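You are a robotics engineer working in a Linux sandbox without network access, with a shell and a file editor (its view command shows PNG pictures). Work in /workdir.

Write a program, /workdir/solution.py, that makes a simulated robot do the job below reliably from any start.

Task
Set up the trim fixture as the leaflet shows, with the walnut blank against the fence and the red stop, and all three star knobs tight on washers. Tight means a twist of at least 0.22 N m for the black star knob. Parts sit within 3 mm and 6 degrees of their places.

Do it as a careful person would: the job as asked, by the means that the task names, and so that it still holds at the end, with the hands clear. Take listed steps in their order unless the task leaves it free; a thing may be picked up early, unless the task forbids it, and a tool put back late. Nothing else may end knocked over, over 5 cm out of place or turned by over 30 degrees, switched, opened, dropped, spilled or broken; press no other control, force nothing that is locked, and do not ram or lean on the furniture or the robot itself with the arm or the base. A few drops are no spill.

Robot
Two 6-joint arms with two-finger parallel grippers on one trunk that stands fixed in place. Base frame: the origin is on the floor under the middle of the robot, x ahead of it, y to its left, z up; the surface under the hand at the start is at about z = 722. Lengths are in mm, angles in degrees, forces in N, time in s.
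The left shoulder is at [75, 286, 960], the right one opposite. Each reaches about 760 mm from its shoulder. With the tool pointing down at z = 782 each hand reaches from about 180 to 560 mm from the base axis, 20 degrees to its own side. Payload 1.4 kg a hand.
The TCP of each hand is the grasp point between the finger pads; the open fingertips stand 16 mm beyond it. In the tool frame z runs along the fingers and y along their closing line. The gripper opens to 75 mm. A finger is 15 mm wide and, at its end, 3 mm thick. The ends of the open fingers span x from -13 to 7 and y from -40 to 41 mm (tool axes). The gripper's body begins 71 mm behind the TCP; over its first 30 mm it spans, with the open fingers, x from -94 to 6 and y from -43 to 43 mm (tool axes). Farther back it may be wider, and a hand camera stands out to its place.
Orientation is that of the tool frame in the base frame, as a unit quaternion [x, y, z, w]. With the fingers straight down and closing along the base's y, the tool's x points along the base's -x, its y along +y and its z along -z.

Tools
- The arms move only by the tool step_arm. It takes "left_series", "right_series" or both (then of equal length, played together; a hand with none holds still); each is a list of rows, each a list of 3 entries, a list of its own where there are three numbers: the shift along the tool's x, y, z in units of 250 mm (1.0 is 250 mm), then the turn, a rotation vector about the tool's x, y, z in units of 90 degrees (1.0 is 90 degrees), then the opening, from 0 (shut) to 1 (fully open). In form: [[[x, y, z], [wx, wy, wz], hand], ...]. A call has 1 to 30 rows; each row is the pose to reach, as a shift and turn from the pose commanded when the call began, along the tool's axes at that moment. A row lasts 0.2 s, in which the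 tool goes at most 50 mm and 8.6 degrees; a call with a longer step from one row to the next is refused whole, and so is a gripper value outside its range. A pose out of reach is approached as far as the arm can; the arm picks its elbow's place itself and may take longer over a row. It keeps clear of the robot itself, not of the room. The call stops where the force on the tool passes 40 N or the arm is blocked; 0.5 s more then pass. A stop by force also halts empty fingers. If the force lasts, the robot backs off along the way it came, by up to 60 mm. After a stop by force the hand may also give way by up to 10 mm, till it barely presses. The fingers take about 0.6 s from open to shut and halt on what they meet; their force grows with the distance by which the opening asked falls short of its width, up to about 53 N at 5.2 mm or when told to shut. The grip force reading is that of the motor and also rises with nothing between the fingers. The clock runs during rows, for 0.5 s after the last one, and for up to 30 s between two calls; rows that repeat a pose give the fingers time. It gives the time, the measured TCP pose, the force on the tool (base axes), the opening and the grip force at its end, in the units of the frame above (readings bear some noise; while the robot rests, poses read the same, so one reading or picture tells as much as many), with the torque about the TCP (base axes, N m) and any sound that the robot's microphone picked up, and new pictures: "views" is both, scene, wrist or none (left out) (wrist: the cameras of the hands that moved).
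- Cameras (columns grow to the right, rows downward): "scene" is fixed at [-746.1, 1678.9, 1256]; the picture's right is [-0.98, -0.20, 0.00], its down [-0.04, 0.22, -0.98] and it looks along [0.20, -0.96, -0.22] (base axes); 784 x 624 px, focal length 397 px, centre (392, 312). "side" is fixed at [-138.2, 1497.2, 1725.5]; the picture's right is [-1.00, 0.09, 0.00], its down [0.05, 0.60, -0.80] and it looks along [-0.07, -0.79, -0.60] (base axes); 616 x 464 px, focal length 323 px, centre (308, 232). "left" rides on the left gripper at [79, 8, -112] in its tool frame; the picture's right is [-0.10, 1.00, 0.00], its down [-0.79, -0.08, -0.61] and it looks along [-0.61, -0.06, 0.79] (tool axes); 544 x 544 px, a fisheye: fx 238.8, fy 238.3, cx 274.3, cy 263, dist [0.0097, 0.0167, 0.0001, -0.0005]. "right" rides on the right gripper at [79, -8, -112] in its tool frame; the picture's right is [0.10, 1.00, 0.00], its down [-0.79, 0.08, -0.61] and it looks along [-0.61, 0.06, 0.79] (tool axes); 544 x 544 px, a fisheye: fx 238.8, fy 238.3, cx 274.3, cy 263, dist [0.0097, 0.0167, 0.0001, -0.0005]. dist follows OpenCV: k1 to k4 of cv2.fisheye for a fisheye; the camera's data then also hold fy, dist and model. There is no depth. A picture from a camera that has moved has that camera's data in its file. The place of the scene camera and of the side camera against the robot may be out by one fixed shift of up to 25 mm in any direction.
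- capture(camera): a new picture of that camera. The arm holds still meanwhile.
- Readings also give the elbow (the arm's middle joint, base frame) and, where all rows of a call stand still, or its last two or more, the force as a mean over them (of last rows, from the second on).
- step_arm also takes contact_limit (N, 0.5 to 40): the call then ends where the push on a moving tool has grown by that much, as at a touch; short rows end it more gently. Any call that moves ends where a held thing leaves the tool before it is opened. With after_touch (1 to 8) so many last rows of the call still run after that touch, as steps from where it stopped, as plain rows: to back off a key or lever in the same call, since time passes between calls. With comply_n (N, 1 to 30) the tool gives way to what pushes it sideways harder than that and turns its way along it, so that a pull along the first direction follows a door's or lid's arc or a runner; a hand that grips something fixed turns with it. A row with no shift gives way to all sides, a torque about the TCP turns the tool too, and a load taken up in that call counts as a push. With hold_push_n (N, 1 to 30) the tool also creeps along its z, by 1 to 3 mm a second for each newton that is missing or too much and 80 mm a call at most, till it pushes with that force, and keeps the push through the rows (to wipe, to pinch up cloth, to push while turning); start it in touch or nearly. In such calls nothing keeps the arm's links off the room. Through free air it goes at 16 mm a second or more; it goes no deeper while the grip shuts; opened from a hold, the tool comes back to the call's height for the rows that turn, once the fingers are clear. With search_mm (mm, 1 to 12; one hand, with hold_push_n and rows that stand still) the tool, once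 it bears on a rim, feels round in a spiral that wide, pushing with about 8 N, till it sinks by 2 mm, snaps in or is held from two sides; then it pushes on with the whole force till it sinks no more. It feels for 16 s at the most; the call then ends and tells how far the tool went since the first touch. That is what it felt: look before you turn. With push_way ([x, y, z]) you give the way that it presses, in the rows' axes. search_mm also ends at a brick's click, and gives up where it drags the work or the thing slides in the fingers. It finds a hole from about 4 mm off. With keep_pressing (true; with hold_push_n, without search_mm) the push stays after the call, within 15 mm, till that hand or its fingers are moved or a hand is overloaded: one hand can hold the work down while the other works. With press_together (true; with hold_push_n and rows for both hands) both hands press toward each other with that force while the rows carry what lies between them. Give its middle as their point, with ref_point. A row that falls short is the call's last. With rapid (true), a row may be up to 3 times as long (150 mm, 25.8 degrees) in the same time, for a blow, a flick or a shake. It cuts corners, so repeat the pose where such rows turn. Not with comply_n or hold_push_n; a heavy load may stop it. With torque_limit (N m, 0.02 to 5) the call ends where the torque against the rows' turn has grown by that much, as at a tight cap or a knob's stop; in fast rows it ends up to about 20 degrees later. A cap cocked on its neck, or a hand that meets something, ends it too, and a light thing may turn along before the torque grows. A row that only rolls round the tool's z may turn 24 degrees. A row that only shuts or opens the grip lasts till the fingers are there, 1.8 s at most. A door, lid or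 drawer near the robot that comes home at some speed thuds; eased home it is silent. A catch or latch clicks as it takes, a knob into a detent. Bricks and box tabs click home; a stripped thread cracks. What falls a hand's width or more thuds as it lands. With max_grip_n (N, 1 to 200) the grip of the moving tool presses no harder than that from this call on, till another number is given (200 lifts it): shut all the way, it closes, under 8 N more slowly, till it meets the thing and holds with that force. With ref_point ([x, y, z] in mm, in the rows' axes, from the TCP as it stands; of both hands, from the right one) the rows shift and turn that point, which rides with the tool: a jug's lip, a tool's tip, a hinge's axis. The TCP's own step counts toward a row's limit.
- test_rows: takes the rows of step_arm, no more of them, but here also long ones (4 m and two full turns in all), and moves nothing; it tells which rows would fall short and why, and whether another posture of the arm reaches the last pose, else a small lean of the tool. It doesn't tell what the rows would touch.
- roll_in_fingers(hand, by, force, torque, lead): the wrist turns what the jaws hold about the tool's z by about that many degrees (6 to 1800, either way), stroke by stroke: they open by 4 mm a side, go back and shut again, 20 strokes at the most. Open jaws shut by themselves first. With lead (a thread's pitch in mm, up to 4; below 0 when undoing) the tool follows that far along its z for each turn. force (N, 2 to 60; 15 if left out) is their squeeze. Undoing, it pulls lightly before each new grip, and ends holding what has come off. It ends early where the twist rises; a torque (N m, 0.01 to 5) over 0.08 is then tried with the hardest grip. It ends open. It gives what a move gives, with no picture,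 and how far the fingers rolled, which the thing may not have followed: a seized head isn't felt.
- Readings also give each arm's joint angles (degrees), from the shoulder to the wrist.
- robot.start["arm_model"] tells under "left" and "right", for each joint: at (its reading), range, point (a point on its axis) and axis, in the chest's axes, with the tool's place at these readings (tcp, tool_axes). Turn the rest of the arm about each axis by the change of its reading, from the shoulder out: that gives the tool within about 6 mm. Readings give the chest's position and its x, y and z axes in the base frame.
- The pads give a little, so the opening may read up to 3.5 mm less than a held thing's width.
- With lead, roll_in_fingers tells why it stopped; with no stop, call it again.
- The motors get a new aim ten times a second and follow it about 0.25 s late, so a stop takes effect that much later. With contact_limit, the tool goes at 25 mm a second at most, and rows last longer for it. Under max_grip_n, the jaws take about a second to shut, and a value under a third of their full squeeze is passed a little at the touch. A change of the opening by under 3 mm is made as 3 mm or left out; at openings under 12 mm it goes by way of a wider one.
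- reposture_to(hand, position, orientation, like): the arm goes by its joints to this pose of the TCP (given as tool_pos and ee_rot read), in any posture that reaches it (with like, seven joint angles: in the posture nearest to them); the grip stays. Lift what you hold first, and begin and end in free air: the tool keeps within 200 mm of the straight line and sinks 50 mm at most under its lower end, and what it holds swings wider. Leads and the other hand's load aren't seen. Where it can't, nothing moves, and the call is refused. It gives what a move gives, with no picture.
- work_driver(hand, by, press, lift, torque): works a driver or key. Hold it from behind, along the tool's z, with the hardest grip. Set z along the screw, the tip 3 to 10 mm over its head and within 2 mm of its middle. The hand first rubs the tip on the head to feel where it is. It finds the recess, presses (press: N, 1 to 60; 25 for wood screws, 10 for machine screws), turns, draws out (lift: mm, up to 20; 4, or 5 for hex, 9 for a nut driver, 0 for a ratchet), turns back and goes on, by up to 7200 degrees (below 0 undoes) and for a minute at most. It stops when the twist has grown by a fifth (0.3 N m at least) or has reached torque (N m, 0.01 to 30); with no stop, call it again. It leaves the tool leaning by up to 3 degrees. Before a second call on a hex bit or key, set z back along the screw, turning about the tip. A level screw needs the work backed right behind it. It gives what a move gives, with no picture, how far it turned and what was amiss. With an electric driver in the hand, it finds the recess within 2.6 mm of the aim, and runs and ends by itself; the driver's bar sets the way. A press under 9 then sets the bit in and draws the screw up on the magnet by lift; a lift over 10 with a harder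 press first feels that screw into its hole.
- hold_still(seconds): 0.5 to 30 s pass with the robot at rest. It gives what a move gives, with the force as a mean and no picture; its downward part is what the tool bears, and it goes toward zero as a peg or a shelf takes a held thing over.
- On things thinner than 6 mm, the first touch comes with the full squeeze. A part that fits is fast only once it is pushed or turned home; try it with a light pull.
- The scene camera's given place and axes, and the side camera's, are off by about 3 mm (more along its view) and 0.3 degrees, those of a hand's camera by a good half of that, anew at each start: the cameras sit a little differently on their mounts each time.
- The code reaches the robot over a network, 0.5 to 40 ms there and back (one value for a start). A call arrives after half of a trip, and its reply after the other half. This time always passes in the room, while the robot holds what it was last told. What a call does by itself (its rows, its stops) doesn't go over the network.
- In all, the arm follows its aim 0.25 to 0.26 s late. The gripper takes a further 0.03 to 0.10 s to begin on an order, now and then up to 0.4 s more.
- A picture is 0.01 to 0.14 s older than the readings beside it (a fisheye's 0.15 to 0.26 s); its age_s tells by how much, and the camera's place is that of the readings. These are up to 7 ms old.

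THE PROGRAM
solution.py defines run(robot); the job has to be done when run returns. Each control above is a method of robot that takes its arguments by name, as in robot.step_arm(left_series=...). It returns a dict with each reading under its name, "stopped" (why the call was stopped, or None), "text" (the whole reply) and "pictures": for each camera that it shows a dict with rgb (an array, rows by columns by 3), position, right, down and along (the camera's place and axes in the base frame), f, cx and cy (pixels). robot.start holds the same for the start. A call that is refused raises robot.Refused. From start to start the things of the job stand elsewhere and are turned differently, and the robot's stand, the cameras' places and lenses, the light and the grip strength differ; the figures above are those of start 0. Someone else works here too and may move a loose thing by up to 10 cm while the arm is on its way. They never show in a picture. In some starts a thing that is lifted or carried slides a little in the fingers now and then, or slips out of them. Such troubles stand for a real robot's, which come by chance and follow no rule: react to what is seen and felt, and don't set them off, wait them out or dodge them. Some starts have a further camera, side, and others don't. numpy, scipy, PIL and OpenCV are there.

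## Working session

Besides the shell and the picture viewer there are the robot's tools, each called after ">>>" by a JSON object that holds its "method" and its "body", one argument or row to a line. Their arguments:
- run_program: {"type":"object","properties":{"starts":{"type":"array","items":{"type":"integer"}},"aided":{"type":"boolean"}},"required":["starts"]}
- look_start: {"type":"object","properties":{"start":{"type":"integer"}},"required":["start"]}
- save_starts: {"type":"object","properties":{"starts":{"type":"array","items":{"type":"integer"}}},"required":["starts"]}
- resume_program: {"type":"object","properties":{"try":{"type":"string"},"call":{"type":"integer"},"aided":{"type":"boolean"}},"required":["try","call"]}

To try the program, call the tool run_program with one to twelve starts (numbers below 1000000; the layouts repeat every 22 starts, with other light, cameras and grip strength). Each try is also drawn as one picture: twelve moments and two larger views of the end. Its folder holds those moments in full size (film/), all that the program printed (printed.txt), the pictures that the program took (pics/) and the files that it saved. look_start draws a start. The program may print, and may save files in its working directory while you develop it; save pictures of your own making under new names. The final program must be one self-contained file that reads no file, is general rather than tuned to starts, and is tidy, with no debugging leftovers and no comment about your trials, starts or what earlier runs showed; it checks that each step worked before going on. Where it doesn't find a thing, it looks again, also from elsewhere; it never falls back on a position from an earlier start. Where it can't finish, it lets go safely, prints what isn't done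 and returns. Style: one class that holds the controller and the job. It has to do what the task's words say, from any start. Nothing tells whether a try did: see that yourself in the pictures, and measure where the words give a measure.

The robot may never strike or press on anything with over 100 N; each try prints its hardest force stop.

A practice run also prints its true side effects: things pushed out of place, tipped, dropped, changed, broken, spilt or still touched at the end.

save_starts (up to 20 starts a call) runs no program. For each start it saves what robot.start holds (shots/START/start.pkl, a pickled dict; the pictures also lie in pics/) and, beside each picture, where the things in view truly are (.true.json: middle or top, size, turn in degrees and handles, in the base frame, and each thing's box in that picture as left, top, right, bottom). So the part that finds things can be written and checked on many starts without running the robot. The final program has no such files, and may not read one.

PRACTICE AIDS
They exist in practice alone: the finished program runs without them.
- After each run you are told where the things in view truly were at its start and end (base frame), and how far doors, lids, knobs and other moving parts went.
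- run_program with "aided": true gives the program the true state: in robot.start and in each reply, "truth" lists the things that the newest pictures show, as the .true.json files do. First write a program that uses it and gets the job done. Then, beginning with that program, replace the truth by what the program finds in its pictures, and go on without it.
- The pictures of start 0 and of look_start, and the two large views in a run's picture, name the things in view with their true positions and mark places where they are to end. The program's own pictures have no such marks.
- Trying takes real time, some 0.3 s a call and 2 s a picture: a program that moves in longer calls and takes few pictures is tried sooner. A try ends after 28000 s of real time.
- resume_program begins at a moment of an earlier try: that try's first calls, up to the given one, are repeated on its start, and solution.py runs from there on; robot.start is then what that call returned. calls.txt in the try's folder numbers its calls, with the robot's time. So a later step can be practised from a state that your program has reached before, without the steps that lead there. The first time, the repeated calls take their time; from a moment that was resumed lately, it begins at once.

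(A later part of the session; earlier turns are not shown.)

```bash
cd /workdir; cat src/45_find.py src/50_plan.py src/60_handle.py
```

```text
    # Finding parts

    def loose(self):
        return [part for part in self.parts if not part.placed]

    def sightings(self, kind, views, middle, reach):
        """Poses in which the pictures, laid out on the table, look like this kind of part; the best first."""
        cell = 1.5 if kind in ('pin', 'washer') else 3
        low, high = np.maximum(TABLE[0], middle[:2] - reach), np.minimum(TABLE[1], middle[:2] + reach)
        grid = np.stack(np.meshgrid(*map(np.arange, low, high, (cell, cell)), indexing='ij'), -1)
        ground = self.height_at(self.relief(0, self.loose()), grid)
        points = np.dstack([grid, ground + RESTS[kind][-1][2, 3] * (2 if kind == 'washer' else 1)])
        known = [carry(part.pose, piece.corners) for part in self.parts for piece in part.shape.pieces
                 if not (part.placed and part.kind in ('stop', 'featherboard'))]
        looks = weights = 0
        for view in views:
            clear = (view.free & ~self.cover(view, known + LEAFLET, 3)).astype(np.float32)
            pixels, sight = self.project(view, points), view.pose[:3, 3] - points
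            weight = self.sample(clear, pixels) * (250 * sight[..., 2] / (sight ** 2).sum(-1)) ** 3
            looks = looks + weight * (2 * self.sample(self.tint(view, kind), pixels) - 1)
            weights = weights + weight
        looks = (looks / (weights + 0.01)).astype(np.float32)
        found = []
        for pose, template in self.templates(kind, cell):
            match = cv2.filter2D(looks, -1, template, borderType=cv2.BORDER_CONSTANT) * (ground < 50)
            peaks = (match == cv2.dilate(match, np.ones((9, 9), np.uint8))) & (match > 0.4)
            found += [(match[at], frame((*grid[at], ground[at])) @ pose) for at in zip(*np.nonzero(peaks))]
        kept = []
        for _, pose in sorted(found, key=lambda pair: -pair[0]):
            if all(np.linalg.norm(pose[:2, 3] - other[:2, 3]) > 18 for other in kept):
                kept.append(pose)
        return kept

    @staticmethod
    def templates(kind, cell):
        """A part's resting poses, each with a picture from above that is positive on it and negative round it."""
        size = int((SHAPES[kind].radius + 14) / cell)
        grid = np.stack(np.meshgrid(*[np.arange(-size, size + 1) * cell] * 2, indexing='ij'), -1)
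        rest = RESTS[kind][-(kind == 'pin')]
        yaws = [0] if kind in ('knob', 'washer') else np.arange(0, 180, 4 if SHAPES[kind].radius > 100 else 10)
        for yaw in yaws:
            pose = frame(rotation=turn(yaw * Z)) @ rest
            planes = ConvexHull(carry(pose, SHAPES[kind].corners)[:, :2]).equations
            beyond = (grid @ planes[:, :2].T + planes[:, 2]).max(-1)
            if kind == 'washer':
                on = (np.abs(beyond) < 0.9) | (np.abs(beyond + 7.6) < 0.9)
                off = (np.abs(beyond + 3.8) < 1.2) | (np.abs(beyond - 6) < 1.5)
            else:
                on, off = beyond < -2 * (kind == 'knob'), (beyond > cell) & (beyond < 4 * cell)
            yield pose, (on / on.sum() - off / off.sum()).astype(np.float32)

    def guesses(self, kind, sighting):
        """The poses that a sighting may stand for."""
        place = sighting[:3, 3] - RESTS[kind][-(kind == 'pin')][2, 3] * Z
        if kind == 'knob':
            ground = self.height_at(self.relief(0, self.loose()), place[:2] + circle(9, count=8))
            return [frame((*place[:2], level), turn(yaw * Z)) @ rest for level in np.unique(ground)
                    for rest in RESTS[kind] for yaw in ((0, 30) if abs(rest[2, 2]) > 0.99 else range(0, 360, 30))]
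        yaw = np.degrees(np.arctan2(-sighting[0, 1], sighting[1, 1]))
        halves = (0, 180) if kind in ('stop', 'featherboard') else (0,)
        shifts = np.arange(-36, 37, 12) if kind in ('fence', 'blank') else (0,)
        return [frame(place, turn((yaw + half) * Z)) @ frame(shift * X) @ rest
                for rest in RESTS[kind] for half in halves for shift in shifts]

    def likeness(self, part, views, fit):
        """How well a fitted part explains the pictures, by its edges and its colour, from 0 to 1."""
        if not fit or fit.count < 8:
            return 0
        likeness = fit.merit / (fit.count + 5)
        if part.kind in TINTS:
            pieces = [carry(part.pose, piece.corners) for piece in part.shape.pieces]
            inside, near = (np.hstack([self.tint(view, part.kind)[self.cover(view, pieces, margin) & view.free]
                                       for view in views]) for margin in (0, 6))
            outside = (near.sum() - inside.sum()) / (len(near) - len(inside) + 1)
            likeness *= np.clip(0.4 + inside.sum() / (len(inside) + 1) - outside, 0, 1)
        return likeness

    def examine(self, kind, poses, views, shift=2.5):
        """The part of this kind that fits the pictures best, starting from each of these poses."""
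        place = poses[0][:3, 3]
        views = [view for view in views if self.sample(view.free.astype(np.float32), self.project(view, place[None]))]
        views = sorted(views, key=lambda view: np.sum((view.pose[:3, 3] - place) ** 2) / view.pose[2, 3])[:3]
        best = Record(likeness=0)
        for pose in poses if views else ():
            part = self.new_thing(kind, pose)
            ground = self.height_at(self.relief(0, self.loose()), carry(pose, part.shape.corners))
            uneven = np.ptp(ground) > 5 and kind not in ('pin', 'washer')
            spin = min(10, 350 / part.shape.radius)
            fit = self.refine(part, views, self.pose_doubt(part, shift, 0.4 + 2 * uneven, 0.5 + 5 * uneven, spin))
            part.likeness = self.likeness(part, views, fit)
            best = max(best, part, key=lambda thing: thing.likeness)
        return best

    def find(self, kind, views, count=1, middle=np.zeros(3), reach=700):
        """Up to so many parts of this kind that the pictures show near a place and that are not yet known."""
        choices = [self.guesses(kind, pose) for pose in self.sightings(kind, views, middle, reach)[:count + 2]]
        choices += [[pose] for pose in HOLDERS.get(kind, ()) if np.abs(pose[:2, 3] - middle[:2]).max() < reach]
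        found = []
        for part in sorted((self.examine(kind, poses, views) for poses in choices), key=lambda part: -part.likeness):
            if part.likeness > LEAST_LIKENESS[kind] and len(found) < count and not any(
                    other.kind == kind and np.linalg.norm((other.pose - part.pose)[:2, 3]) < 20
                    for other in self.parts + found):
                found.append(part)
        return found

    # Planning

    def relief(self, margin, without=()):
        """A map of the heights on the table, a cell to the millimetre, with everything made wider."""
        ground = np.zeros(2 * RELIEF_MIDDLE, np.float32)
        things = [thing for thing in self.fixed + self.parts if all(thing is not other for other in without)]
        pieces = [carry(thing.pose, piece.corners) for thing in things for piece in thing.shape.pieces]
        for piece in sorted(pieces, key=lambda corners: corners[:, 2].max()):
            outline = cv2.convexHull(np.round(piece[:, :2] + RELIEF_MIDDLE)[:, ::-1].astype(np.int32))
            cv2.fillConvexPoly(ground, outline, float(piece[:, 2].max()))
        behind = ground[RELIEF_MIDDLE[0] + LEAFLET_FOOT:, RELIEF_MIDDLE[1] - 220:RELIEF_MIDDLE[1] + 220]
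        np.maximum(behind, np.arange(len(behind))[:, None] * 1.45 + 3, out=behind)
        return cv2.dilate(ground, cv2.getStructuringElement(cv2.MORPH_ELLIPSE, (2 * margin + 1,) * 2))

    @staticmethod
    def height_at(ground, points):
        cells = np.clip(np.round(points[..., :2]).astype(int) + RELIEF_MIDDLE, 0, 2 * RELIEF_MIDDLE - 1)
        return ground[cells[..., 0], cells[..., 1]]

    def clearance(self, ground, poses, points):
        points = carry(poses, points)
        return (points[..., 2] - self.height_at(ground, points)).min(-1)

    @staticmethod
    def fill(corners, spacing):
        """Points about this far apart between all pairs of corners, and the corners themselves."""
        share = np.linspace(0, 1, 2 + int(np.ptp(corners, axis=0).max() / spacing))[:, None, None, None]
        points = (corners[:, None] * share + corners * (1 - share)).reshape(-1, 3)
        return np.vstack([corners, points[np.unique(points // spacing, axis=0, return_index=True)[1]]])

    def hand_points(self, opening):
        key = int(opening)
        if key not in self.hand_clouds:
            fingers = self.finger_pieces(key)
            self.hand_clouds[key] = np.vstack(
                [self.fill(piece, 6 if piece[:, 2].max() > 0 else 14) for piece in fingers]
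                + [self.fill(extruded(*prism), 20) for prism in (HAND[0], CAMERA_BODY)] + [extruded(*HAND[2])])
        return self.hand_clouds[key]

    def held_points(self, arm):
        if not arm.held:
            return np.zeros((0, 3))
        in_hand = np.linalg.inv(self.tool(arm)) @ arm.held.pose
        return carry(in_hand, np.vstack([self.fill(piece.corners[::1 + len(piece.corners) // 12], 12)
                                         for piece in arm.held.shape.pieces]))

    @staticmethod
    def grips(kind):
        """Ways to hold a part: the tool's pose in the part's frame, the width, and a cost for each."""
        poses, widths, costs = [], [], []
        for yaw, width, point, cost in GRIPS[kind]:
            for x, z, pad_cost in PADS[kind]:
                for side in (0, 180):
                    pitch = np.arange(-180, 180, 5.0)[:, None]
                    rotation = turn((yaw + side) * Z) @ turn(-pitch * Y) @ DOWN
                    poses.append(frame(point - rotation @ (x, 0, z), rotation))
                    widths.append(np.full(len(pitch), width))
                    costs.append(np.full(len(pitch), cost + pad_cost))
        return Record(poses=np.concatenate(poses), widths=np.concatenate(widths), costs=np.concatenate(costs))

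    def reach_cost(self, arm, tools, openings, grounds, care=0.3):
        """How awkward each of these tool poses is; infinite where it can't be taken."""
        cost = np.full(len(tools), np.inf)
        wrist = carry(np.linalg.inv(self.stand(arm)) @ tools, (-44, 0, -165)) - arm.points[0]
        open_to = ((np.abs(tools[:, 2, 1]) < 0.55) & (tools[:, 2, 2] < -0.55) & (np.hypot(*wrist.T[:2]) < 570)
                   & (tools[:, 0, 0] * wrist[:, 0] + tools[:, 1, 0] * wrist[:, 1] < 0.65 * np.hypot(*wrist.T[:2])))
        for opening in np.unique(openings[open_to]):
            chosen = np.flatnonzero(open_to & (openings == opening))
            tight, wide = (self.clearance(ground, tools[chosen], self.hand_points(opening)) for ground in grounds)
            cost[chosen] = np.where(tight > -1, np.clip(2 - tight, 0, 3) / 3 + np.clip(2 - wide, 0, 4) / 4, np.inf)
        chosen = np.flatnonzero(np.isfinite(cost))
        if len(chosen):
            joints, room = self.inverse(arm, tools[chosen])
            lean = np.degrees(np.arccos(-tools[chosen, 2, 2].clip(-1, 1)))
            cost[chosen] += (np.where(room > 2.5, np.clip(14 - room, 0, 14) ** 2 / 70, np.inf) + (lean / 35) ** 2
                             + (joints[:, 5] / 130) ** 2 + np.abs(tools[chosen, 2, 1]) * 6
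                             + care * (np.clip(64 - joints[:, 2], 0, None) / 12) ** 2)
        return cost

    def station(self, poses, grips, grounds, extra=0.0, room=JAW_ROOM, care=0.3, sweep=0):
        """A place for a part, in its equal poses, with what each grip of each arm costs there.

        With a sweep, the hand has to go on through so many of the poses before that one.
        """
        tools = poses[:, None] @ grips.poses
        openings = np.broadcast_to(np.minimum(75, grips.widths + 2 * room), tools.shape[:2]).ravel()
        costs = np.array([self.reach_cost(arm, tools.reshape(-1, 4, 4), openings, grounds, care)
                          .reshape(tools.shape[:2]) + extra for arm in self.arms])
        costs = (costs + np.max([np.roll(costs, step, 1) for step in range(sweep + 1)], 0)) / 2
        return Record(poses=poses, choice=costs.argmin(1), cost=costs.min(1))

    def free_spots(self, part, ground):
        """Clear, level places in front of the board, one between the arms and one before each."""
        bases = [carry(self.stand(arm), arm.points[0]) for arm in self.arms]
        grid = np.stack(np.meshgrid(np.arange(-280, -190, 10), np.arange(-450, 451, 10)), -1).reshape(-1, 2)
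        ring = np.vstack([circle(radius) for radius in np.linspace(4, min(part.shape.radius + 22, 45), 6)])
        grid = grid[self.height_at(ground, grid[:, None] + ring).max(1) < 1]
        wishes = [bases[0] * share + bases[1] * (1 - share) + (280, 0, 0) for share in (0.5, 0.2, 0.8)]
        return [grid[np.linalg.norm(grid - wish[:2], axis=1).argmin()] for wish in wishes]

    def plan(self, part, goal, resting_places=()):
        """The first carry of the cheapest way to the goal, by way of resting places if need be."""
        kind, grips = part.kind, self.grips(part.kind)
        grounds = [self.relief(margin, [part]) for margin in (2, 6)]
        equals = frame(rotation=EQUAL_TURNS[kind])
        spins = frame(rotation=turn(np.arange(0, 360, 15)[:, None] * Z))
        finals = goal @ (spins if kind in ROUND else equals)
        low_view = -(finals[:, None] @ grips.poses)[..., 2, :3] @ unit(np.array([79, 0, -120]))
        squint = np.where(low_view < -0.24, np.clip(low_view + 0.75, 0, 1) ** 2 * 25, np.inf)
        if kind == 'knob':
            squint = squint + np.where(grips.widths > 37, np.inf, 0)
        stations = [self.station(part.pose @ equals, grips, grounds),
                    self.station(finals, grips, grounds, squint, 3, 1, 8 * (kind == 'knob'))]
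        route = self.cheapest(stations, grips)
        if route.cost > 2 * CARRY_COST + 3:
            upright = part.pose[2, 2] > 0.9 or kind in ('pin', 'washer')
            stations += [self.station(pose @ spins, grips, grounds, squint / 2, 4, 0.6) for pose in resting_places]
            for spot in self.free_spots(part, grounds[0]):
                for rest in RESTS[kind][:1 if upright else None]:
                    pose = frame((*spot, 0)) @ rest
                    if kind in ROUND and abs(rest[2, 2]) > 0.99:
                        variants = [pose @ spins]
                    else:
                        variants = frame(pose[:3, 3], spins[::2, :3, :3] @ pose[:3, :3])[:, None] @ equals
                    for poses in variants:
                        if self.clearance(grounds[1], poses[0], self.fill(part.shape.corners[::1 + len(part.shape.corners) // 12], 10)) > -1:
                            stations.append(self.station(poses, grips, grounds, RELAY_COST.get(kind, 0)))
            route = self.cheapest(stations, grips)
        if not np.isfinite(route.cost):
            return None
        start, end = stations[0], stations[route.station]
        return Record(arm=self.arms[route.arm], station=route.station, width=grips.widths[route.grip],
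                      cost=route.cost, grip=grips.poses[route.grip],
                      start=start.poses[start.choice[route.arm, route.grip]],
                      end=end.poses[end.choice[route.arm, route.grip]])

    @staticmethod
    def cheapest(stations, grips):
        """The first step from station 0 on the cheapest chain of carries to station 1."""
        costs = np.array([station.cost for station in stations])
        steps = np.array([(costs + cost + grips.costs).min((1, 2)) for cost in costs]) + CARRY_COST
        to_go = np.where(np.arange(len(stations)) == 1, 0, np.inf)
        for _ in range(4):
            to_go = np.minimum(to_go, (steps + to_go).min(1))
        station = 1 + np.argmin((steps[0] + to_go)[1:])
        first = costs[0] + costs[station] + grips.costs
        arm, grip = np.unravel_index(first.argmin(), first.shape)
        return Record(cost=to_go[0], station=station, arm=arm, grip=grip)

    def viewpoint(self, arm, point, distance, lean=20, swing=0):
        """Joint angles from which the camera sees a point clear of the fingers, leaning about so."""
        away = point - carry(self.stand(arm), arm.points[0])
        leans, swings, stretches = (grid.ravel() for grid in np.meshgrid(
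            np.arange(-10, 61, 10), np.arange(-60, 61, 15), (1, 1.25, 1.6, 2.2)))
        bearing = np.degrees(np.arctan2(away[1], away[0]))
        rotations = turn((bearing + swings)[:, None] * Z) @ turn(-leans[:, None] * Y) @ DOWN
        sight = arm.mount[:3, 3] + (distance * stretches)[:, None] * unit(np.array([-0.15, 0, 1]))
        tools = frame(point - (rotations @ sight[..., None])[..., 0], rotations)
        joints, room = self.inverse(arm, tools)
        points = np.vstack([self.hand_points(arm.opening), self.held_points(arm)])
        possible = (room > 8) & (self.clearance(self.relief(12, [arm.held]), tools, points) > 20)
        cost = ((leans - lean) / 20) ** 2 + ((swings - swing) / 25) ** 2 + (stretches - 1) * 8
        return joints[np.where(possible, cost, np.inf).argmin()] if possible.any() else None

    # Handling

    def park(self, arm):
        """Takes an arm up to its own side, out of the other's way."""
        pose = frame(arm.points[0] * (1, 1, 0) + (260, 130 * arm.side, TABLE_HEIGHT + 250), DOWN)
        goal = self.inverse(arm, self.stand(arm) @ pose)[0]
        if np.abs(goal - arm.joints).max() > 6:
            self.travel(arm, goal)

    def use(self, arm):
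        for other in self.arms:
            if other is not arm:
                self.park(other)

    def look_at(self, arm, point, distance=190, lean=20, swing=0):
        joints = self.viewpoint(arm, np.asarray(point, float), distance, lean, swing)
        if joints is None:
            return None
        self.use(arm)
        self.travel(arm, joints)
        return self.look(arm)

    def go_over(self, arm, tool, height):
        """Travels to a place above a tool pose, or as near to that as the arm reaches."""
        self.use(arm)
        joints = self.inverse(arm, tool)[0]
        above = self.line(arm, raised(tool, height), tool, joints)[-1]
        state = self.state(arm, above)
        above[1] += (tool[2, 3] + height - state.pose[2, 3]) / state.jacobian[2, 1]
        self.travel(arm, above)

    def rise(self, arm, height, speed=15):
        goal = raised(self.tool(arm), height)
        path = self.line(arm, goal)
        state = self.state(arm, path[-1])
        last = path[-1] + np.eye(6)[1] * (goal[2, 3] - state.pose[2, 3]) / state.jacobian[2, 1]
        self.follow(arm, ([*path, last], speed))
```

```bash
cd /workdir; cat src/62_parts.py src/70_job.py src/90_run.py; cat dev/harness.py dev/e2.py dev/k2.py build.py dev/ed.py
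```

```text
    @staticmethod
    def pose_doubt(part, shift, height, tilt, spin):
        """The covariance of a part's pose; a round part's turn about its own axis can't be seen."""
        doubt = spread(shift, shift, height, tilt, tilt, spin)
        if part.kind in ('pin', 'washer'):
            across = np.eye(3) - 0.999 * np.outer(part.pose[:3, 2], part.pose[:3, 2])
            doubt[3:, 3:] = across @ doubt[3:, 3:] @ across
        return doubt

    def pick(self, part, move):
        arm, grip = move.arm, move.grip
        part.pose = move.start
        arm.opening = min(75.0, move.width + 2 * JAW_ROOM)
        self.go_over(arm, part.pose @ grip, 45)
        view = self.look(arm)
        self.refine(part, [view], self.pose_doubt(part, 1.5, 0.3, 0.3, 2))
        tool = part.pose @ grip
        self.reach_down(arm, tool)
        self.grip(arm, 0, GRIP_FORCE)
        self.note('gripped', arm.width, between(self.tool(arm), tool))
        if not -4 < arm.width - move.width < 3:
            raise Mishap(f'the jaws missed the {part.kind}')
        view = self.look(arm)
        self.centre_in_jaws(arm, part, grip)
        self.refine(part, [view], self.pose_doubt(part, 1.0, 0.3, 0.5, 1))
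        arm.held, arm.held_width = part, arm.width
        arm.grasp = arm.first_grasp = np.linalg.inv(self.camera(arm)) @ part.pose
        self.rise(arm, 45)

    def centre_in_jaws(self, arm, part, grip):
        """Moves a part's pose as shutting jaws move the part: to their middle and square to them."""
        tool, planned = self.tool(arm), part.pose @ grip
        if part.kind not in ('pin', 'washer'):
            twist = np.degrees(np.arcsin(np.cross(planned[:3, 1], tool[:3, 1])[2]))
            planned = nudge(planned, (0, 0, 0, 0, 0, twist))
        level = unit(tool[:3, 1] * (1, 1, 0))
        planned[:3, 3] += level * ((tool[:3, 3] - planned[:3, 3]) @ tool[:3, 1])
        part.pose = planned @ np.linalg.inv(grip)

    def see_held(self, arm):
        """Looks at the held part again, since it may have slid in the fingers."""
        part = arm.held
        if arm.width < arm.held_width - 5:
            raise Mishap(f'the {part.kind} slipped out of the fingers')
        view = self.look(arm)
        fits = []
        for shift, tilt in ((0.8, 1), (4, 5)):
            part.pose = self.camera(arm) @ arm.first_grasp
            axes = np.kron(np.eye(2), self.tool(arm)[:3, :3])
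            doubt = axes @ spread(shift, 0.6, shift, 0.5, tilt, 0.5 + 4 * (part.kind == 'knob')) @ axes.T
            fit = self.refine(part, [view], doubt)
            fits.append((fit.merit if fit else 0, part.pose))
        slid = fits[1][0] > 1.3 * fits[0][0] + 1.5
        part.pose = fits[int(slid)][1]
        arm.grasp = np.linalg.inv(self.camera(arm)) @ part.pose
        if slid:
            self.note('SLID')
            arm.first_grasp = arm.grasp

    def tool_for(self, arm, pose):
        """The tool's pose that brings the held part to this one."""
        return pose @ np.linalg.inv(arm.held.pose) @ self.tool(arm)

    def let_go(self, arm, room=3):
        arm.held = None
        self.grip(arm, arm.width + 2 * room + 2, GRIP_FORCE)

    def line_up(self, arm, entry):
        """Steers the held part, picture by picture, to where the shoulder alone lowers it into its entry."""
        part = arm.held
        spin = FITS[part.kind][2]
        mouth = -Z * np.sign(entry[2, 2]) * np.abs(part.shape.corners[:, 2]).max()

        def miss():
            state, point, target = self.state(arm), carry(part.pose, mouth), carry(entry, mouth)
            fall = np.cross(state.axes[1], point - state.points[1])
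            height = point[2] - target[2]
            wanted = height if 2 < height < 7 else 4.5
            return np.r_[target + fall / fall[2] * wanted - point, between(part.pose, entry)[3:]], point, height

        def within(error, slack):
            return (max(np.hypot(*error[:2]), abs(error[5]) * spin, np.hypot(*error[3:5]) / 3) < slack
                    and abs(error[2]) < 0.1)

        for attempt in range(8):
            self.see_held(arm)
            self.note('line', attempt, *miss()[::2])
            if within(miss()[0], 0.45 + 0.06 * attempt):
                break
            for _ in range(4):
                self.pulse(arm, *miss()[:2], spin, 0.25)
                if within(miss()[0], 0.4):
                    break
        return miss()[2]

    def lower(self, arm, gap, goal):
        """Lowers the tool softly: over the gap by the shoulder alone, which never strays, then straight."""
        start, shoulder = arm.joints, np.eye(6)[1]
        step = shoulder * gap / -self.state(arm).jacobian[2, 1]
        rows = [start + shoulder * FRICTION + step * share for share in (0, 0.3, 0.6, 0.85, 1, 1)]
        end = self.inverse(arm, goal, start)[0]
        rows += self.rows_along(arm, [start + step, end], 4)
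        self.play(arm, rows + [rows[-1]] * 2 + [end])

    def enter(self, arm, seat):
        """Brings the held part onto its pins or studs or into its hole, as far as the hand is to take it."""
        part = arm.held
        lift, release, _ = FITS[part.kind]
        entry = raised(seat, lift)
        self.approach(arm, entry)
        for attempt in range(8):
            shift = turn(attempt * 137 * Z) @ X * 0.55 * max(0, attempt - 1) ** 0.5
            height = self.line_up(arm, frame(shift) @ entry)
            self.lower(arm, height + 2.5, self.tool_for(arm, raised(entry, -9)))
            if part.pose[2, 3] < entry[2, 3] - 3:
                self.sink(arm, raised(seat, release))
            self.see_held(arm)
            self.note('entered', between(entry, part.pose), arm.force)
            if part.pose[2, 3] < entry[2, 3] - 8:
                return
            if part.kind in ROUND:
                self.learn_height(arm, entry[2, 3] - 0.4)
            self.rise(arm, entry[2, 3] + 5.5 - part.pose[2, 3], 4)
        raise Mishap(f'the {part.kind} would not go on')

    def approach(self, arm, pose):
        self.go_over(arm, self.tool_for(arm, pose), 22)
        self.see_held(arm)
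        self.slide(arm, self.tool_for(arm, raised(pose, 6)))

    def learn_height(self, arm, height):
        """A touch tells how high a small part is, and so how far along the line of sight it sits."""
        part, camera = arm.held, self.camera(arm)
        sight = unit(part.pose[:3, 3] - camera[:3, 3])
        miss = height - part.pose[2, 3]
        part.pose = frame(sight * np.clip((miss - np.clip(miss, -0.6, 0.6)) / min(sight[2], -0.4), -6, 6)) @ part.pose
        arm.grasp = arm.first_grasp = np.linalg.inv(camera) @ part.pose

    def sink(self, arm, goal):
        """Takes the held part straight down to a pose, a little at a time, as long as it follows."""
        part = arm.held
        for _ in range(6):
            left = part.pose[2, 3] - goal[2, 3]
            if left < 1.5:
                break
            self.slide(arm, self.tool_for(arm, raised(goal, max(0, left - 10))), 4)
            self.note('sunk', between(goal, part.pose), arm.force)
            if part.pose[2, 3] - goal[2, 3] > left - 1:
                break

    def put_down(self, arm, pose, exactly=False):
        part = arm.held
        self.approach(arm, frame(4 * Y * exactly) @ pose)
        if exactly:
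            self.line_up(arm, pose)
        self.lower(arm, part.pose[2, 3] - pose[2, 3], self.tool_for(arm, raised(pose, -3)))
        self.see_held(arm)
        self.note('put', between(pose, part.pose), arm.force)
        self.let_go(arm)
        part.pose = frame((*part.pose[:2, 3], pose[2, 3]), turn(between(pose, part.pose)[5] * Z) @ pose[:3, :3])
        self.rise(arm, 45)

    def easiest(self, tools, opening, costs=0.0, without=()):
        """The arm and the one of these tool poses that go together best."""
        grounds = [self.relief(margin, without) for margin in (2, 6)]
        costs = [self.reach_cost(arm, tools, np.full(len(tools), opening), grounds) + costs for arm in self.arms]
        if not np.isfinite(np.min(costs)):
            raise Mishap('neither hand reaches there')
        arm, tool = np.unravel_index(np.argmin(costs), np.shape(costs))
        return self.arms[arm], tools[tool]

    def reach_down(self, arm, tool, accuracy=1.2):
        self.settle(arm, raised(tool, self.tool(arm)[2, 3] - tool[2, 3]), 2, 6)
        self.slide(arm, raised(tool, 1))
        self.settle(arm, tool, accuracy, accuracy)

    def squeeze_to_fence(self, blank):
        """Shuts the jaws lightly over both fence and blank, which slides the blank up to the fence."""
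        grips = self.grips('fence')
        middle = frame((PIN_HOLES[0][0] - 6, blank.pose[1, 3], PLATE_TOP + 16), turn(90 * Z))
        arm, tool = self.easiest(middle @ grips.poses, 75, grips.costs)
        arm.opening = 75.0
        self.go_over(arm, tool, 40)
        self.look(arm)
        self.reach_down(arm, tool, 2)
        self.grip(arm, 0, 12)
        self.note('squeezed', arm.width)
        squeezed = abs(arm.width - 41.5) < 2
        self.let_go(arm)
        blank.pose = frame((PIN_HOLES[0][0] - 21, *blank.pose[1:3, 3]), blank.pose[:3, :3])
        self.rise(arm, 45)
        return squeezed

    def note(self, *words):
        pass

    # The job

    def calibrate(self):
        views = [self.new_view(arm, self.reply['pictures'][arm.name]) for arm in self.arms]
        board, _ = self.find_board(views)
        for arm in self.arms:
            arm.stand = np.linalg.inv(board)
            self.take_aim(arm, arm.joints)
        views = []
        for arm in self.arms:
            for x, y, distance, lean, swing in ((0, 100, 400, 30, 0), (0, 280, 300, 20, 25), (0, 280, 260, 30, -35),
                                                (40, 0, 260, 30, 20), (-40, 120, 230, 0, -45)):
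                views.append(self.look_at(arm, (x, y * arm.side, BOARD_TOP), distance, lean, swing * arm.side))
        return views


def run(robot):
    TrimFixture(robot).work()
import pickle, time, json, glob, os, traceback
np.set_printoptions(suppress=True,linewidth=220,precision=1)
NAMES={'brass dowel pin':'pin','beech fence bar':'fence','red stop block':'stop','walnut edging blank':'blank','yellow featherboard':'featherboard','thick steel washer':'washer','black star knob':'knob'}
class Proxy:
    def __init__(s,r): s._r=r; s.n=0; s.start=r.start; s.Refused=r.Refused; s.truth={}
    def __getattr__(s,k):
        f=getattr(s._r,k)
        def g(**kw):
            s.n+=1; r=f(**kw)
            if isinstance(r,dict) and r.get('truth'): s.truth=r['truth']
            return r
        return g
def _y0(st): return {5:40,13:40,7:90,15:90,9:190,19:190,6:240,17:240}.get(st%22,140)
class Dev(TrimFixture):
    def __init__(s,robot,ckpt=None):
        s.st=int(os.path.basename(os.getcwd()).split('start')[1].split('_')[0]) if 'start' in os.getcwd() else -1
        s.f=open('log.txt','w',buffering=1); s.vf=open('views.pkl','wb'); s.mf=open('moves.pkl','wb'); s.t0=time.time(); s.nv=0
        if ckpt:
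            d=pickle.load(open(ckpt,'rb')); s.__dict__.update(d['state']); s.robot=Proxy(robot); s.robot.n=d['n']; s.reply=robot.start; s.hand_clouds={}
            for t in s.fixed+s.parts: t.shape=SHAPES[t.kind]
        else: super().__init__(Proxy(robot))
    def note(s,*w): print('%d'%s.robot.n,*[np.round(x,2) if isinstance(x,(float,np.floating)) else x for x in w],file=s.f)
    def mark(s,name):
        st={k:v for k,v in s.__dict__.items() if k not in('robot','f','vf','mf','reply','hand_clouds','t0','nv')}
        pickle.dump(dict(state=st,n=s.robot.n),open('ck_%s.pkl'%name,'wb')); s.note('== CKPT',name,'t=%.0f real=%.0f cpu=%.0f'%(s.reply['time'],time.time()-s.t0,time.process_time()))
    def locate(s,view):
        before=view.pose; fit=super().locate(view); view.n=s.nv; s.nv+=1
        s.note('  view',view.n,view.arm.name[0],'%d/%d'%(fit.merit,fit.count) if fit else None,between(before,view.pose))
        a=view.arm
        pickle.dump(dict(n=view.n,call=s.robot.n,arm=a.name,png=cv2.imencode('.png',s.reply['pictures'][a.name]['rgb'])[1],pose=view.pose,before=before,tool=s.tool(a),joints=a.joints,width=a.width,free=np.packbits(view.free),lens=view.lens,focal=view.focal,centre=view.centre,parts=[(t.kind,(view.pose@a.grasp if a.held is t else t.pose),t.placed,a.held is t) for t in s.parts],truth=s.robot.truth),s.vf); s.vf.flush()
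        return fit
    def refine(s,part,views,doubt):
        before=part.pose; fit=super().refine(part,views,doubt)
        s.note('  refine',part.kind,'%d/%d'%(fit.merit,fit.count) if fit else None,between(before,part.pose),'at',part.pose[:3,3]); return fit
    def play(s,arm,rows,**o):
        q0=arm.joints; super().play(arm,rows,**o)
        pickle.dump((_sys._getframe(1).f_code.co_name,arm.name,q0,np.array(rows),arm.joints,arm.held.kind if arm.held else None,arm.force),s.mf); s.mf.flush()
    def true_parts(s):
        th={}
        for f in glob.glob(f'/workdir/shots/{s.st%22}/pics/*.true.json'):
            for t in json.load(open(f))['things']:
                if t['name'] in NAMES: th[(t['name'],tuple(t['centre']))]=t
        s.parts=[s.new_thing(NAMES[t['name']],frame(np.array(t['centre'])-(545,_y0(s.st),722)+(0,0,.5*('washer' in t['name'])),turn(t['yaw']*Z)@turn((t['tilt'] if t['tilt']>20 else 0)*X))) for t in th.values()]
    def told(s,tag=''):
        a=[a for a in s.arms if a.held]
        s.note(tag,*[(x.held.pose[:3,3],between(frame(),x.held.pose)[3:].round(1).tolist() if 0 else x.held.pose[:3,2]*57.3,'F',x.force,'w',x.width) for x in a],[l for l in s.reply['text'].split('\n') if 'sound' in l or 'hear' in l])
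def tk(c,near,kind='knob'):
    """truth nearest to a place (world)"""
    T=c.robot.truth
    if not T: return None
    L=T if isinstance(T,list) else [t for v in T.values() for t in (v['things'] if isinstance(v,dict) else v)]
    L=[t for t in L if NAMES.get(t['name'])==kind]
    if not L: return None
    o=np.array([545,_y0(c.st),722]); t=min(L,key=lambda t:np.linalg.norm(t['centre']-o-near))
    return 'TRUE',(t['centre']-o).tolist(),t['yaw'],t['tilt'],{k:v for k,v in t.items() if k not in('name','centre','size','yaw','tilt','box','foot_top_z')}
def sounds(c): return [l for l in c.reply['text'].split('\n') if 'sound' in l or 'hear' in l or 'click' in l or 'crack' in l]
def bring(c,part,seat,rests=()):
    lift,release,_=FITS[part.kind]
    for _ in range(5):
        m=c.plan(part,raised(seat,release),rests)
        if not m: raise Mishap('no plan '+part.kind)
        arm=m.arm; c.note('PLAN',part.kind,arm.name,m.cost,m.station,'tilt',np.degrees(np.arccos(-(m.start@m.grip)[2,2])),np.degrees(np.arccos(-(m.end@m.grip)[2,2])),c.inverse(arm,m.end@m.grip)[0])
        c.pick(part,m)
        if m.station>1+len(rests): c.put_down(arm,m.end); continue
        s=m.end if m.station>1 else raised(m.end,-release)
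        if part.kind=='blank':
            c.put_down(arm,s,True); c.squeeze_to_fence(part); part.placed=True; return arm
        if part.kind=='knob': return arm,s
        c.enter(arm,s); c.let_go(arm); part.pose=s
        v=c.look(arm); c.refine(part,[v],c.pose_doubt(part,.5,3,.5,1)); c.note('SEATED',part.kind,between(s,part.pose))
        c.rise(arm,45)
        if m.station==1: part.placed=True; return arm
def bring(c,part,seat,rests=()):
    lift,release,_=FITS[part.kind]
    for _ in range(5):
        m=c.plan(part,raised(seat,release),rests)
        if not m: raise Mishap('no plan '+part.kind)
        arm=m.arm; c.note('PLAN',part.kind,arm.name,m.cost,m.station,'tilt',np.degrees(np.arccos(-(m.start@m.grip)[2,2])),np.degrees(np.arccos(-(m.end@m.grip)[2,2])),c.inverse(arm,m.end@m.grip)[0])
        c.pick(part,m)
        if m.station>1+len(rests): c.put_down(arm,m.end); continue
        s=m.end if m.station>1 else raised(m.end,-release)
        if part.kind=='blank':
            c.put_down(arm,s,True); c.squeeze_to_fence(part); part.placed=True; return arm
        if part.kind=='knob': return arm,s
        c.enter(arm,s); c.let_go(arm); part.pose=s
        v=c.look(arm); c.refine(part,[v],c.pose_doubt(part,.5,3,.5,1)); c.note('SEATED',part.kind,between(s,part.pose))
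        c.rise(arm,45)
        if m.station==1: part.placed=True; return arm
def run(robot):
    c=Dev(robot)
    try:
        c.true_parts(); c.calibrate(); c.mark('cal')
        get=lambda k:max([t for t in c.parts if t.kind==k and not t.placed],key=lambda t:t.pose[1,3]-.01*t.pose[0,3])
        holes=[frame((*h,42)) for h in PIN_HOLES]
        bring(c,get('pin'),holes[0],holes[1:]); bring(c,get('pin'),holes[1]); c.mark('pins')
        bring(c,get('fence'),frame((12.7,0,PLATE_TOP+15),turn(90*Z))); c.mark('fence')
        bring(c,get('stop'),frame((-38.4,-112.2,PLATE_TOP+8),turn(-90*Z))); c.mark('stop')
        bring(c,get('blank'),frame((-19,20.3,PLATE_TOP+10),turn(90*Z))); c.mark('blank')
        bring(c,get('featherboard'),frame((-59.4+14.6,35.15,PLATE_TOP+8),turn(-90*Z))); c.mark('feather')
        for s in STUDS: bring(c,get('washer'),frame((*s,PLATE_TOP+17.5)))
        c.mark('washers')
    except Exception: c.note(traceback.format_exc()); print(traceback.format_exc()[-100:])
def swung(tool,at,a): return frame(at)@frame(rotation=turn(np.asarray(a,float)[...,None]*Z))@frame(-np.asarray(at))@tool
def run(robot):
    st=int(os.path.basename(os.getcwd()).split('start')[1].split('_')[0])
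    c=Dev(robot,ckpt='/workdir/runs/017_start%d/ck_washers.pkl'%st)
    try:
        get=lambda k:max([t for t in c.parts if t.kind==k and not t.placed],key=lambda t:t.pose[1,3]-.01*t.pose[0,3])
        k=get('knob'); arm,s=bring(c,k,frame((*STUDS[0],59.5)))
        entry=raised(s,14); at=entry[:3,3]
        def tell(tag,*m): c.note(tag,*m,'w',arm.width,c.reply[arm.name+'_grip_force'],'F',arm.force,'T',c.reply[arm.name+'_torque'],tk(c,at),sounds(c))
        c.approach(arm,entry); h=c.line_up(arm,entry)
        c.lower(arm,h+2.5,c.tool_for(arm,raised(entry,-7))); c.see_held(arm); tell('lowered',k.pose[:3,3])
        t0=c.tool_for(arm,frame((*at[:2],k.pose[2,3]-1),entry[:3,:3])); z0=k.pose[2,3]
        arm.held=None; c.grip(arm,0,15)
        done=False
        for n in range(30):
            for a in (0,-40,-80):
                y0=tk(c,at)[2]
                q,room=c.inverse(arm,swung(t0,at,a-np.linspace(8,40,5)),arm.joints)
                c.follow(arm,(q,40)); lag=q[-1]-arm.joints
                dy=(y0-tk(c,at)[2])%360
                tell('turn',n,a,dy,lag)
                if dy<30 or dy>300: done=True; break
            if done: break
            c.grip(arm,54); 
            q,room=c.inverse(arm,swung(t0,at,np.linspace(-100,0,6)),arm.joints); c.follow(arm,(q,80))
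            v=c.look(arm); c.refine(k,[v],c.pose_doubt(k,.5,1,.5,3)); c.note('height',k.pose[:3,3],between(entry,k.pose)[3:])
            t0=raised(t0,k.pose[2,3]-z0); z0=k.pose[2,3]
            c.settle(arm,t0,1.5,1.5); c.grip(arm,0,15)
        c.grip(arm,54)
        y=tk(c,at)[2]-np.degrees(np.arctan2(entry[1,0],entry[0,0])); y=(y+60)%60-60
        t1=swung(t0,at,y); c.follow(arm,(c.inverse(arm,swung(t0,at,np.linspace(a-40,y,6)),arm.joints)[0],60)); c.look(arm); c.settle(arm,t1,1.5,1.5)
        c.grip(arm,0,200); tell('firm')
        q0=arm.joints
        for a in np.arange(1,25,1.):
            q=q0+np.eye(6)[5]*(-a)*np.sign(c.state(arm).jacobian[5,5])
            c.play(arm,[q,q,q]); tell('step',a,arm.joints-q0,q-arm.joints)
            if sounds(c): break
        c.play(arm,[arm.joints]*2); c.grip(arm,54); c.rise(arm,45); v=c.look(arm); c.refine(k,[v],c.pose_doubt(k,.5,1,.5,30)); tell('up')
    except Exception: c.note(traceback.format_exc()); print(traceback.format_exc()[-300:])
import glob,sys
s=''.join(open(f).read() for f in sorted(glob.glob('/workdir/src/*.py')))
open('/workdir/dev/sol.py','w').write(s)
if len(sys.argv)>1 and sys.argv[1]!='final':
    s+="\n\nimport sys as _sys; _sys.path.insert(0,'/workdir/dev')\n"+open('/workdir/dev/harness.py').read()+open('/workdir/dev/%s.py'%sys.argv[1]).read()
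if len(sys.argv)>1: open('/workdir/solution.py','w').write(s)
compile(s,'solution.py','exec')
import glob
def sub(a,b,n=1):
    """replace a by b in whichever src file holds it; only warns"""
    fs=[f for f in sorted(glob.glob('/workdir/src/*.py')) if a in open(f).read()]
    if len(fs)!=1 or (n==1 and open(fs[0]).read().count(a)!=1): print('!! SUB FAILED',len(fs),repr(a[:70])); return
    s=open(fs[0]).read(); open(fs[0],'w').write(s.replace(a,b))
def meth(name,text):
    """replace a whole method (text includes its def line); empty text deletes it"""
    import re
    for f in sorted(glob.glob('/workdir/src/*.py')):
        s=open(f).read(); m=re.search(r'(    @staticmethod\n)?    def %s\(.*?\n(?=    def |    @static|    # [A-Z]|\Z)'%name,s,re.S)
        if m: open(f,'w').write(s[:m.start()]+(text.strip('\n')+'\n\n' if text else '')+s[m.end():]); return
    print('!! METH FAILED',name)
```

```bash
cd /workdir; cat dev/t27.py dev/t25.py dev/e5.py dev/lg.sh; ls runs | tail -40; ls shots | wc -l
```

```text
from t26 import *
def err(b,T):
    t=min((t for t in T if t.kind==b.kind),key=lambda t:np.linalg.norm((t.pose-b.pose)[:3,3])); e=np.linalg.norm((t.pose-b.pose)[:3,3])
    tilt=np.degrees(np.arccos(b.pose[2,2].clip(-1,1))); dy=(np.degrees(np.arctan2(b.pose[1,0],b.pose[0,0])-np.arctan2(t.pose[1,0],t.pose[0,0]))+180)%360-180
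    per={'knob':60,'fence':180,'blank':180,'pin':1,'washer':1}.get(b.kind,360); dy=(dy+per/2)%per-per/2
    if b.kind=='knob' and 20<t.tilt<170: dy=0
    bad=e>2.2 or abs(tilt-t.tilt)>4 or abs(dy)>3
    return '%s%.2f'%(b.kind[:2],b.likeness)+('!e%.0f,t%d/%d,y%d'%(e,tilt,t.tilt,dy) if bad else '')
if __name__=='__main__':
  for run in sys.argv[1:]:
    st=int(run.split('start')[1]); V=getviews('/workdir/runs/'+run); c=start(st%22); views=[V[i] for i in range(10)]; T=truth_parts(st); t0=time.time(); o=[]
    for kind,n in COUNTS.items():
        F=c.find(kind,views,n); c.parts+=F; o+=[err(b,T) for b in F]+['MISS '+kind]*(n-len(F))
    print(st,'%.0fs'%(time.time()-t0),' '.join(o),flush=True)
    L=[l.split() for l in open('/workdir/runs/'+run+'/log.txt') if 'LOOKED' in l]; o=[]; t0=time.time()
    P=sorted([t for t in T if t.kind in('knob','stop','featherboard','blank')]+[[t for t in T if t.kind=='washer'][0]],key=lambda t:t.pose[1,3])
    for t,a,b in zip(P,L[::2],L[1::2]):
        keep=list(c.parts); c.parts=[p for p in keep if not(p.kind==t.kind and np.linalg.norm((p.pose-t.pose)[:2,3])<15)]
        F=c.find(t.kind,[V[int(x[3])] for x in (a,b) if x[3]!='None'],1,t.pose[:3,3],t.shape.radius+30); o+=[err(b,T) for b in F] or ['MISS '+t.kind]; c.parts=keep
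    if L: print('     close %.0fs'%(time.time()-t0),' '.join(o),flush=True)
from off import *
def world(st):
    c=start(st)
    for a in c.arms: a.stand=frame((-545,-y0(st),-722))
    c.parts=truths(st)
    for t in c.parts:
        if t.tilt>20: t.pose=t.pose@frame(rotation=turn(t.tilt*X))
    return c
def desc(c,m):
    if not m: return 'NONE'
    return '%s c%.1f st%d tilt %d/%d w%d'%(m.arm.name[0],m.cost,m.station,np.degrees(np.arccos(-(m.start@m.grip)[2,2])),np.degrees(np.arccos(-(m.end@m.grip)[2,2])),m.width)
SEAT=dict(fence=frame((12.7,0,PLATE_TOP+15),turn(90*Z)),stop=frame((-38.4,-112.2,PLATE_TOP+8),turn(-90*Z)),blank=frame((-19,20.3,PLATE_TOP+10),turn(90*Z)),featherboard=frame((-44.8,35.15,PLATE_TOP+8),turn(-90*Z)))
def put(c,k):
    if k=='pin':
        for t,h in zip([t for t in c.parts if t.kind=='pin'],PIN_HOLES): t.pose=frame((*h,42)); t.placed=True
    else:
        t=[t for t in c.parts if t.kind==k][0]; t.pose=SEAT[k]; t.placed=True
if __name__=='__main__':
  for st in map(int,sys.argv[1:]) if (sys:=__import__('sys')) else 0:
    c=world(st); g=lambda k:[t for t in c.parts if t.kind==k][0]
    s=g('stop'); d=[np.linalg.norm((carry(c.stand(a),a.points[0])-s.pose[:3,3])[:2]) for a in c.arms]
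    a=desc(c,c.plan(s,raised(SEAT['stop'],2))); put(c,'pin'); put(c,'fence')
    b=desc(c,c.plan(s,raised(SEAT['stop'],2))); put(c,'stop'); put(c,'blank')
    print(st,'d %d %d'%tuple(d),'early',a,'| late',b,'| feather',desc(c,c.plan(g('featherboard'),raised(SEAT['featherboard'],19))),flush=True)
def run(robot):
    c=Dev(robot)
    try:
        c.true_parts(); c.calibrate(); c.mark('cal')
        P=[t for t in c.parts if t.kind in('knob','stop','featherboard','blank')]+[[t for t in c.parts if t.kind=='washer'][0]]
        for t in sorted(P,key=lambda t:t.pose[1,3]):
            p=t.pose[:3,3]
            arm=min(c.arms,key=lambda a:np.linalg.norm(carry(c.stand(a),a.points[0])-p))
            for sw in (-25,25):
                v=c.look_at(arm,p+(0,0,10),200,15,sw); c.note('LOOKED',t.kind,v.n if v else None)
    except Exception: c.note(traceback.format_exc()); print(traceback.format_exc()[-100:])
#!/bin/bash
# lg.sh run from to : compact log
awk -v a=${2:-0} -v b=${3:-99999} '$1+0>=a && $1+0<=b' /workdir/runs/$1/log.txt | grep -v " view \| refine \|File\|^    " | awk '/ line /{n++; last=$0; next} {if(n){print last; n=0} print}' | sed 's/  */ /g; s/\[ /[/g' | cut -c1-${4:-110}
005_start0
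006_start0
007_start0
007_start5
008_start5
009_start5
010_start0
010_start12
010_start5
011_start0
012_start0
012_start12
013_start7
013_start9
014_start13
014_start16
014_start3
014_start5
014_start6
015_start13
016_start13
017_start13
017_start15
017_start16
017_start3
017_start6
018_start6
019_start6
020_start110
020_start111
020_start112
020_start113
020_start114
020_start115
020_start117
020_start118
020_start121
020_start122
020_start128
020_start130
24
```

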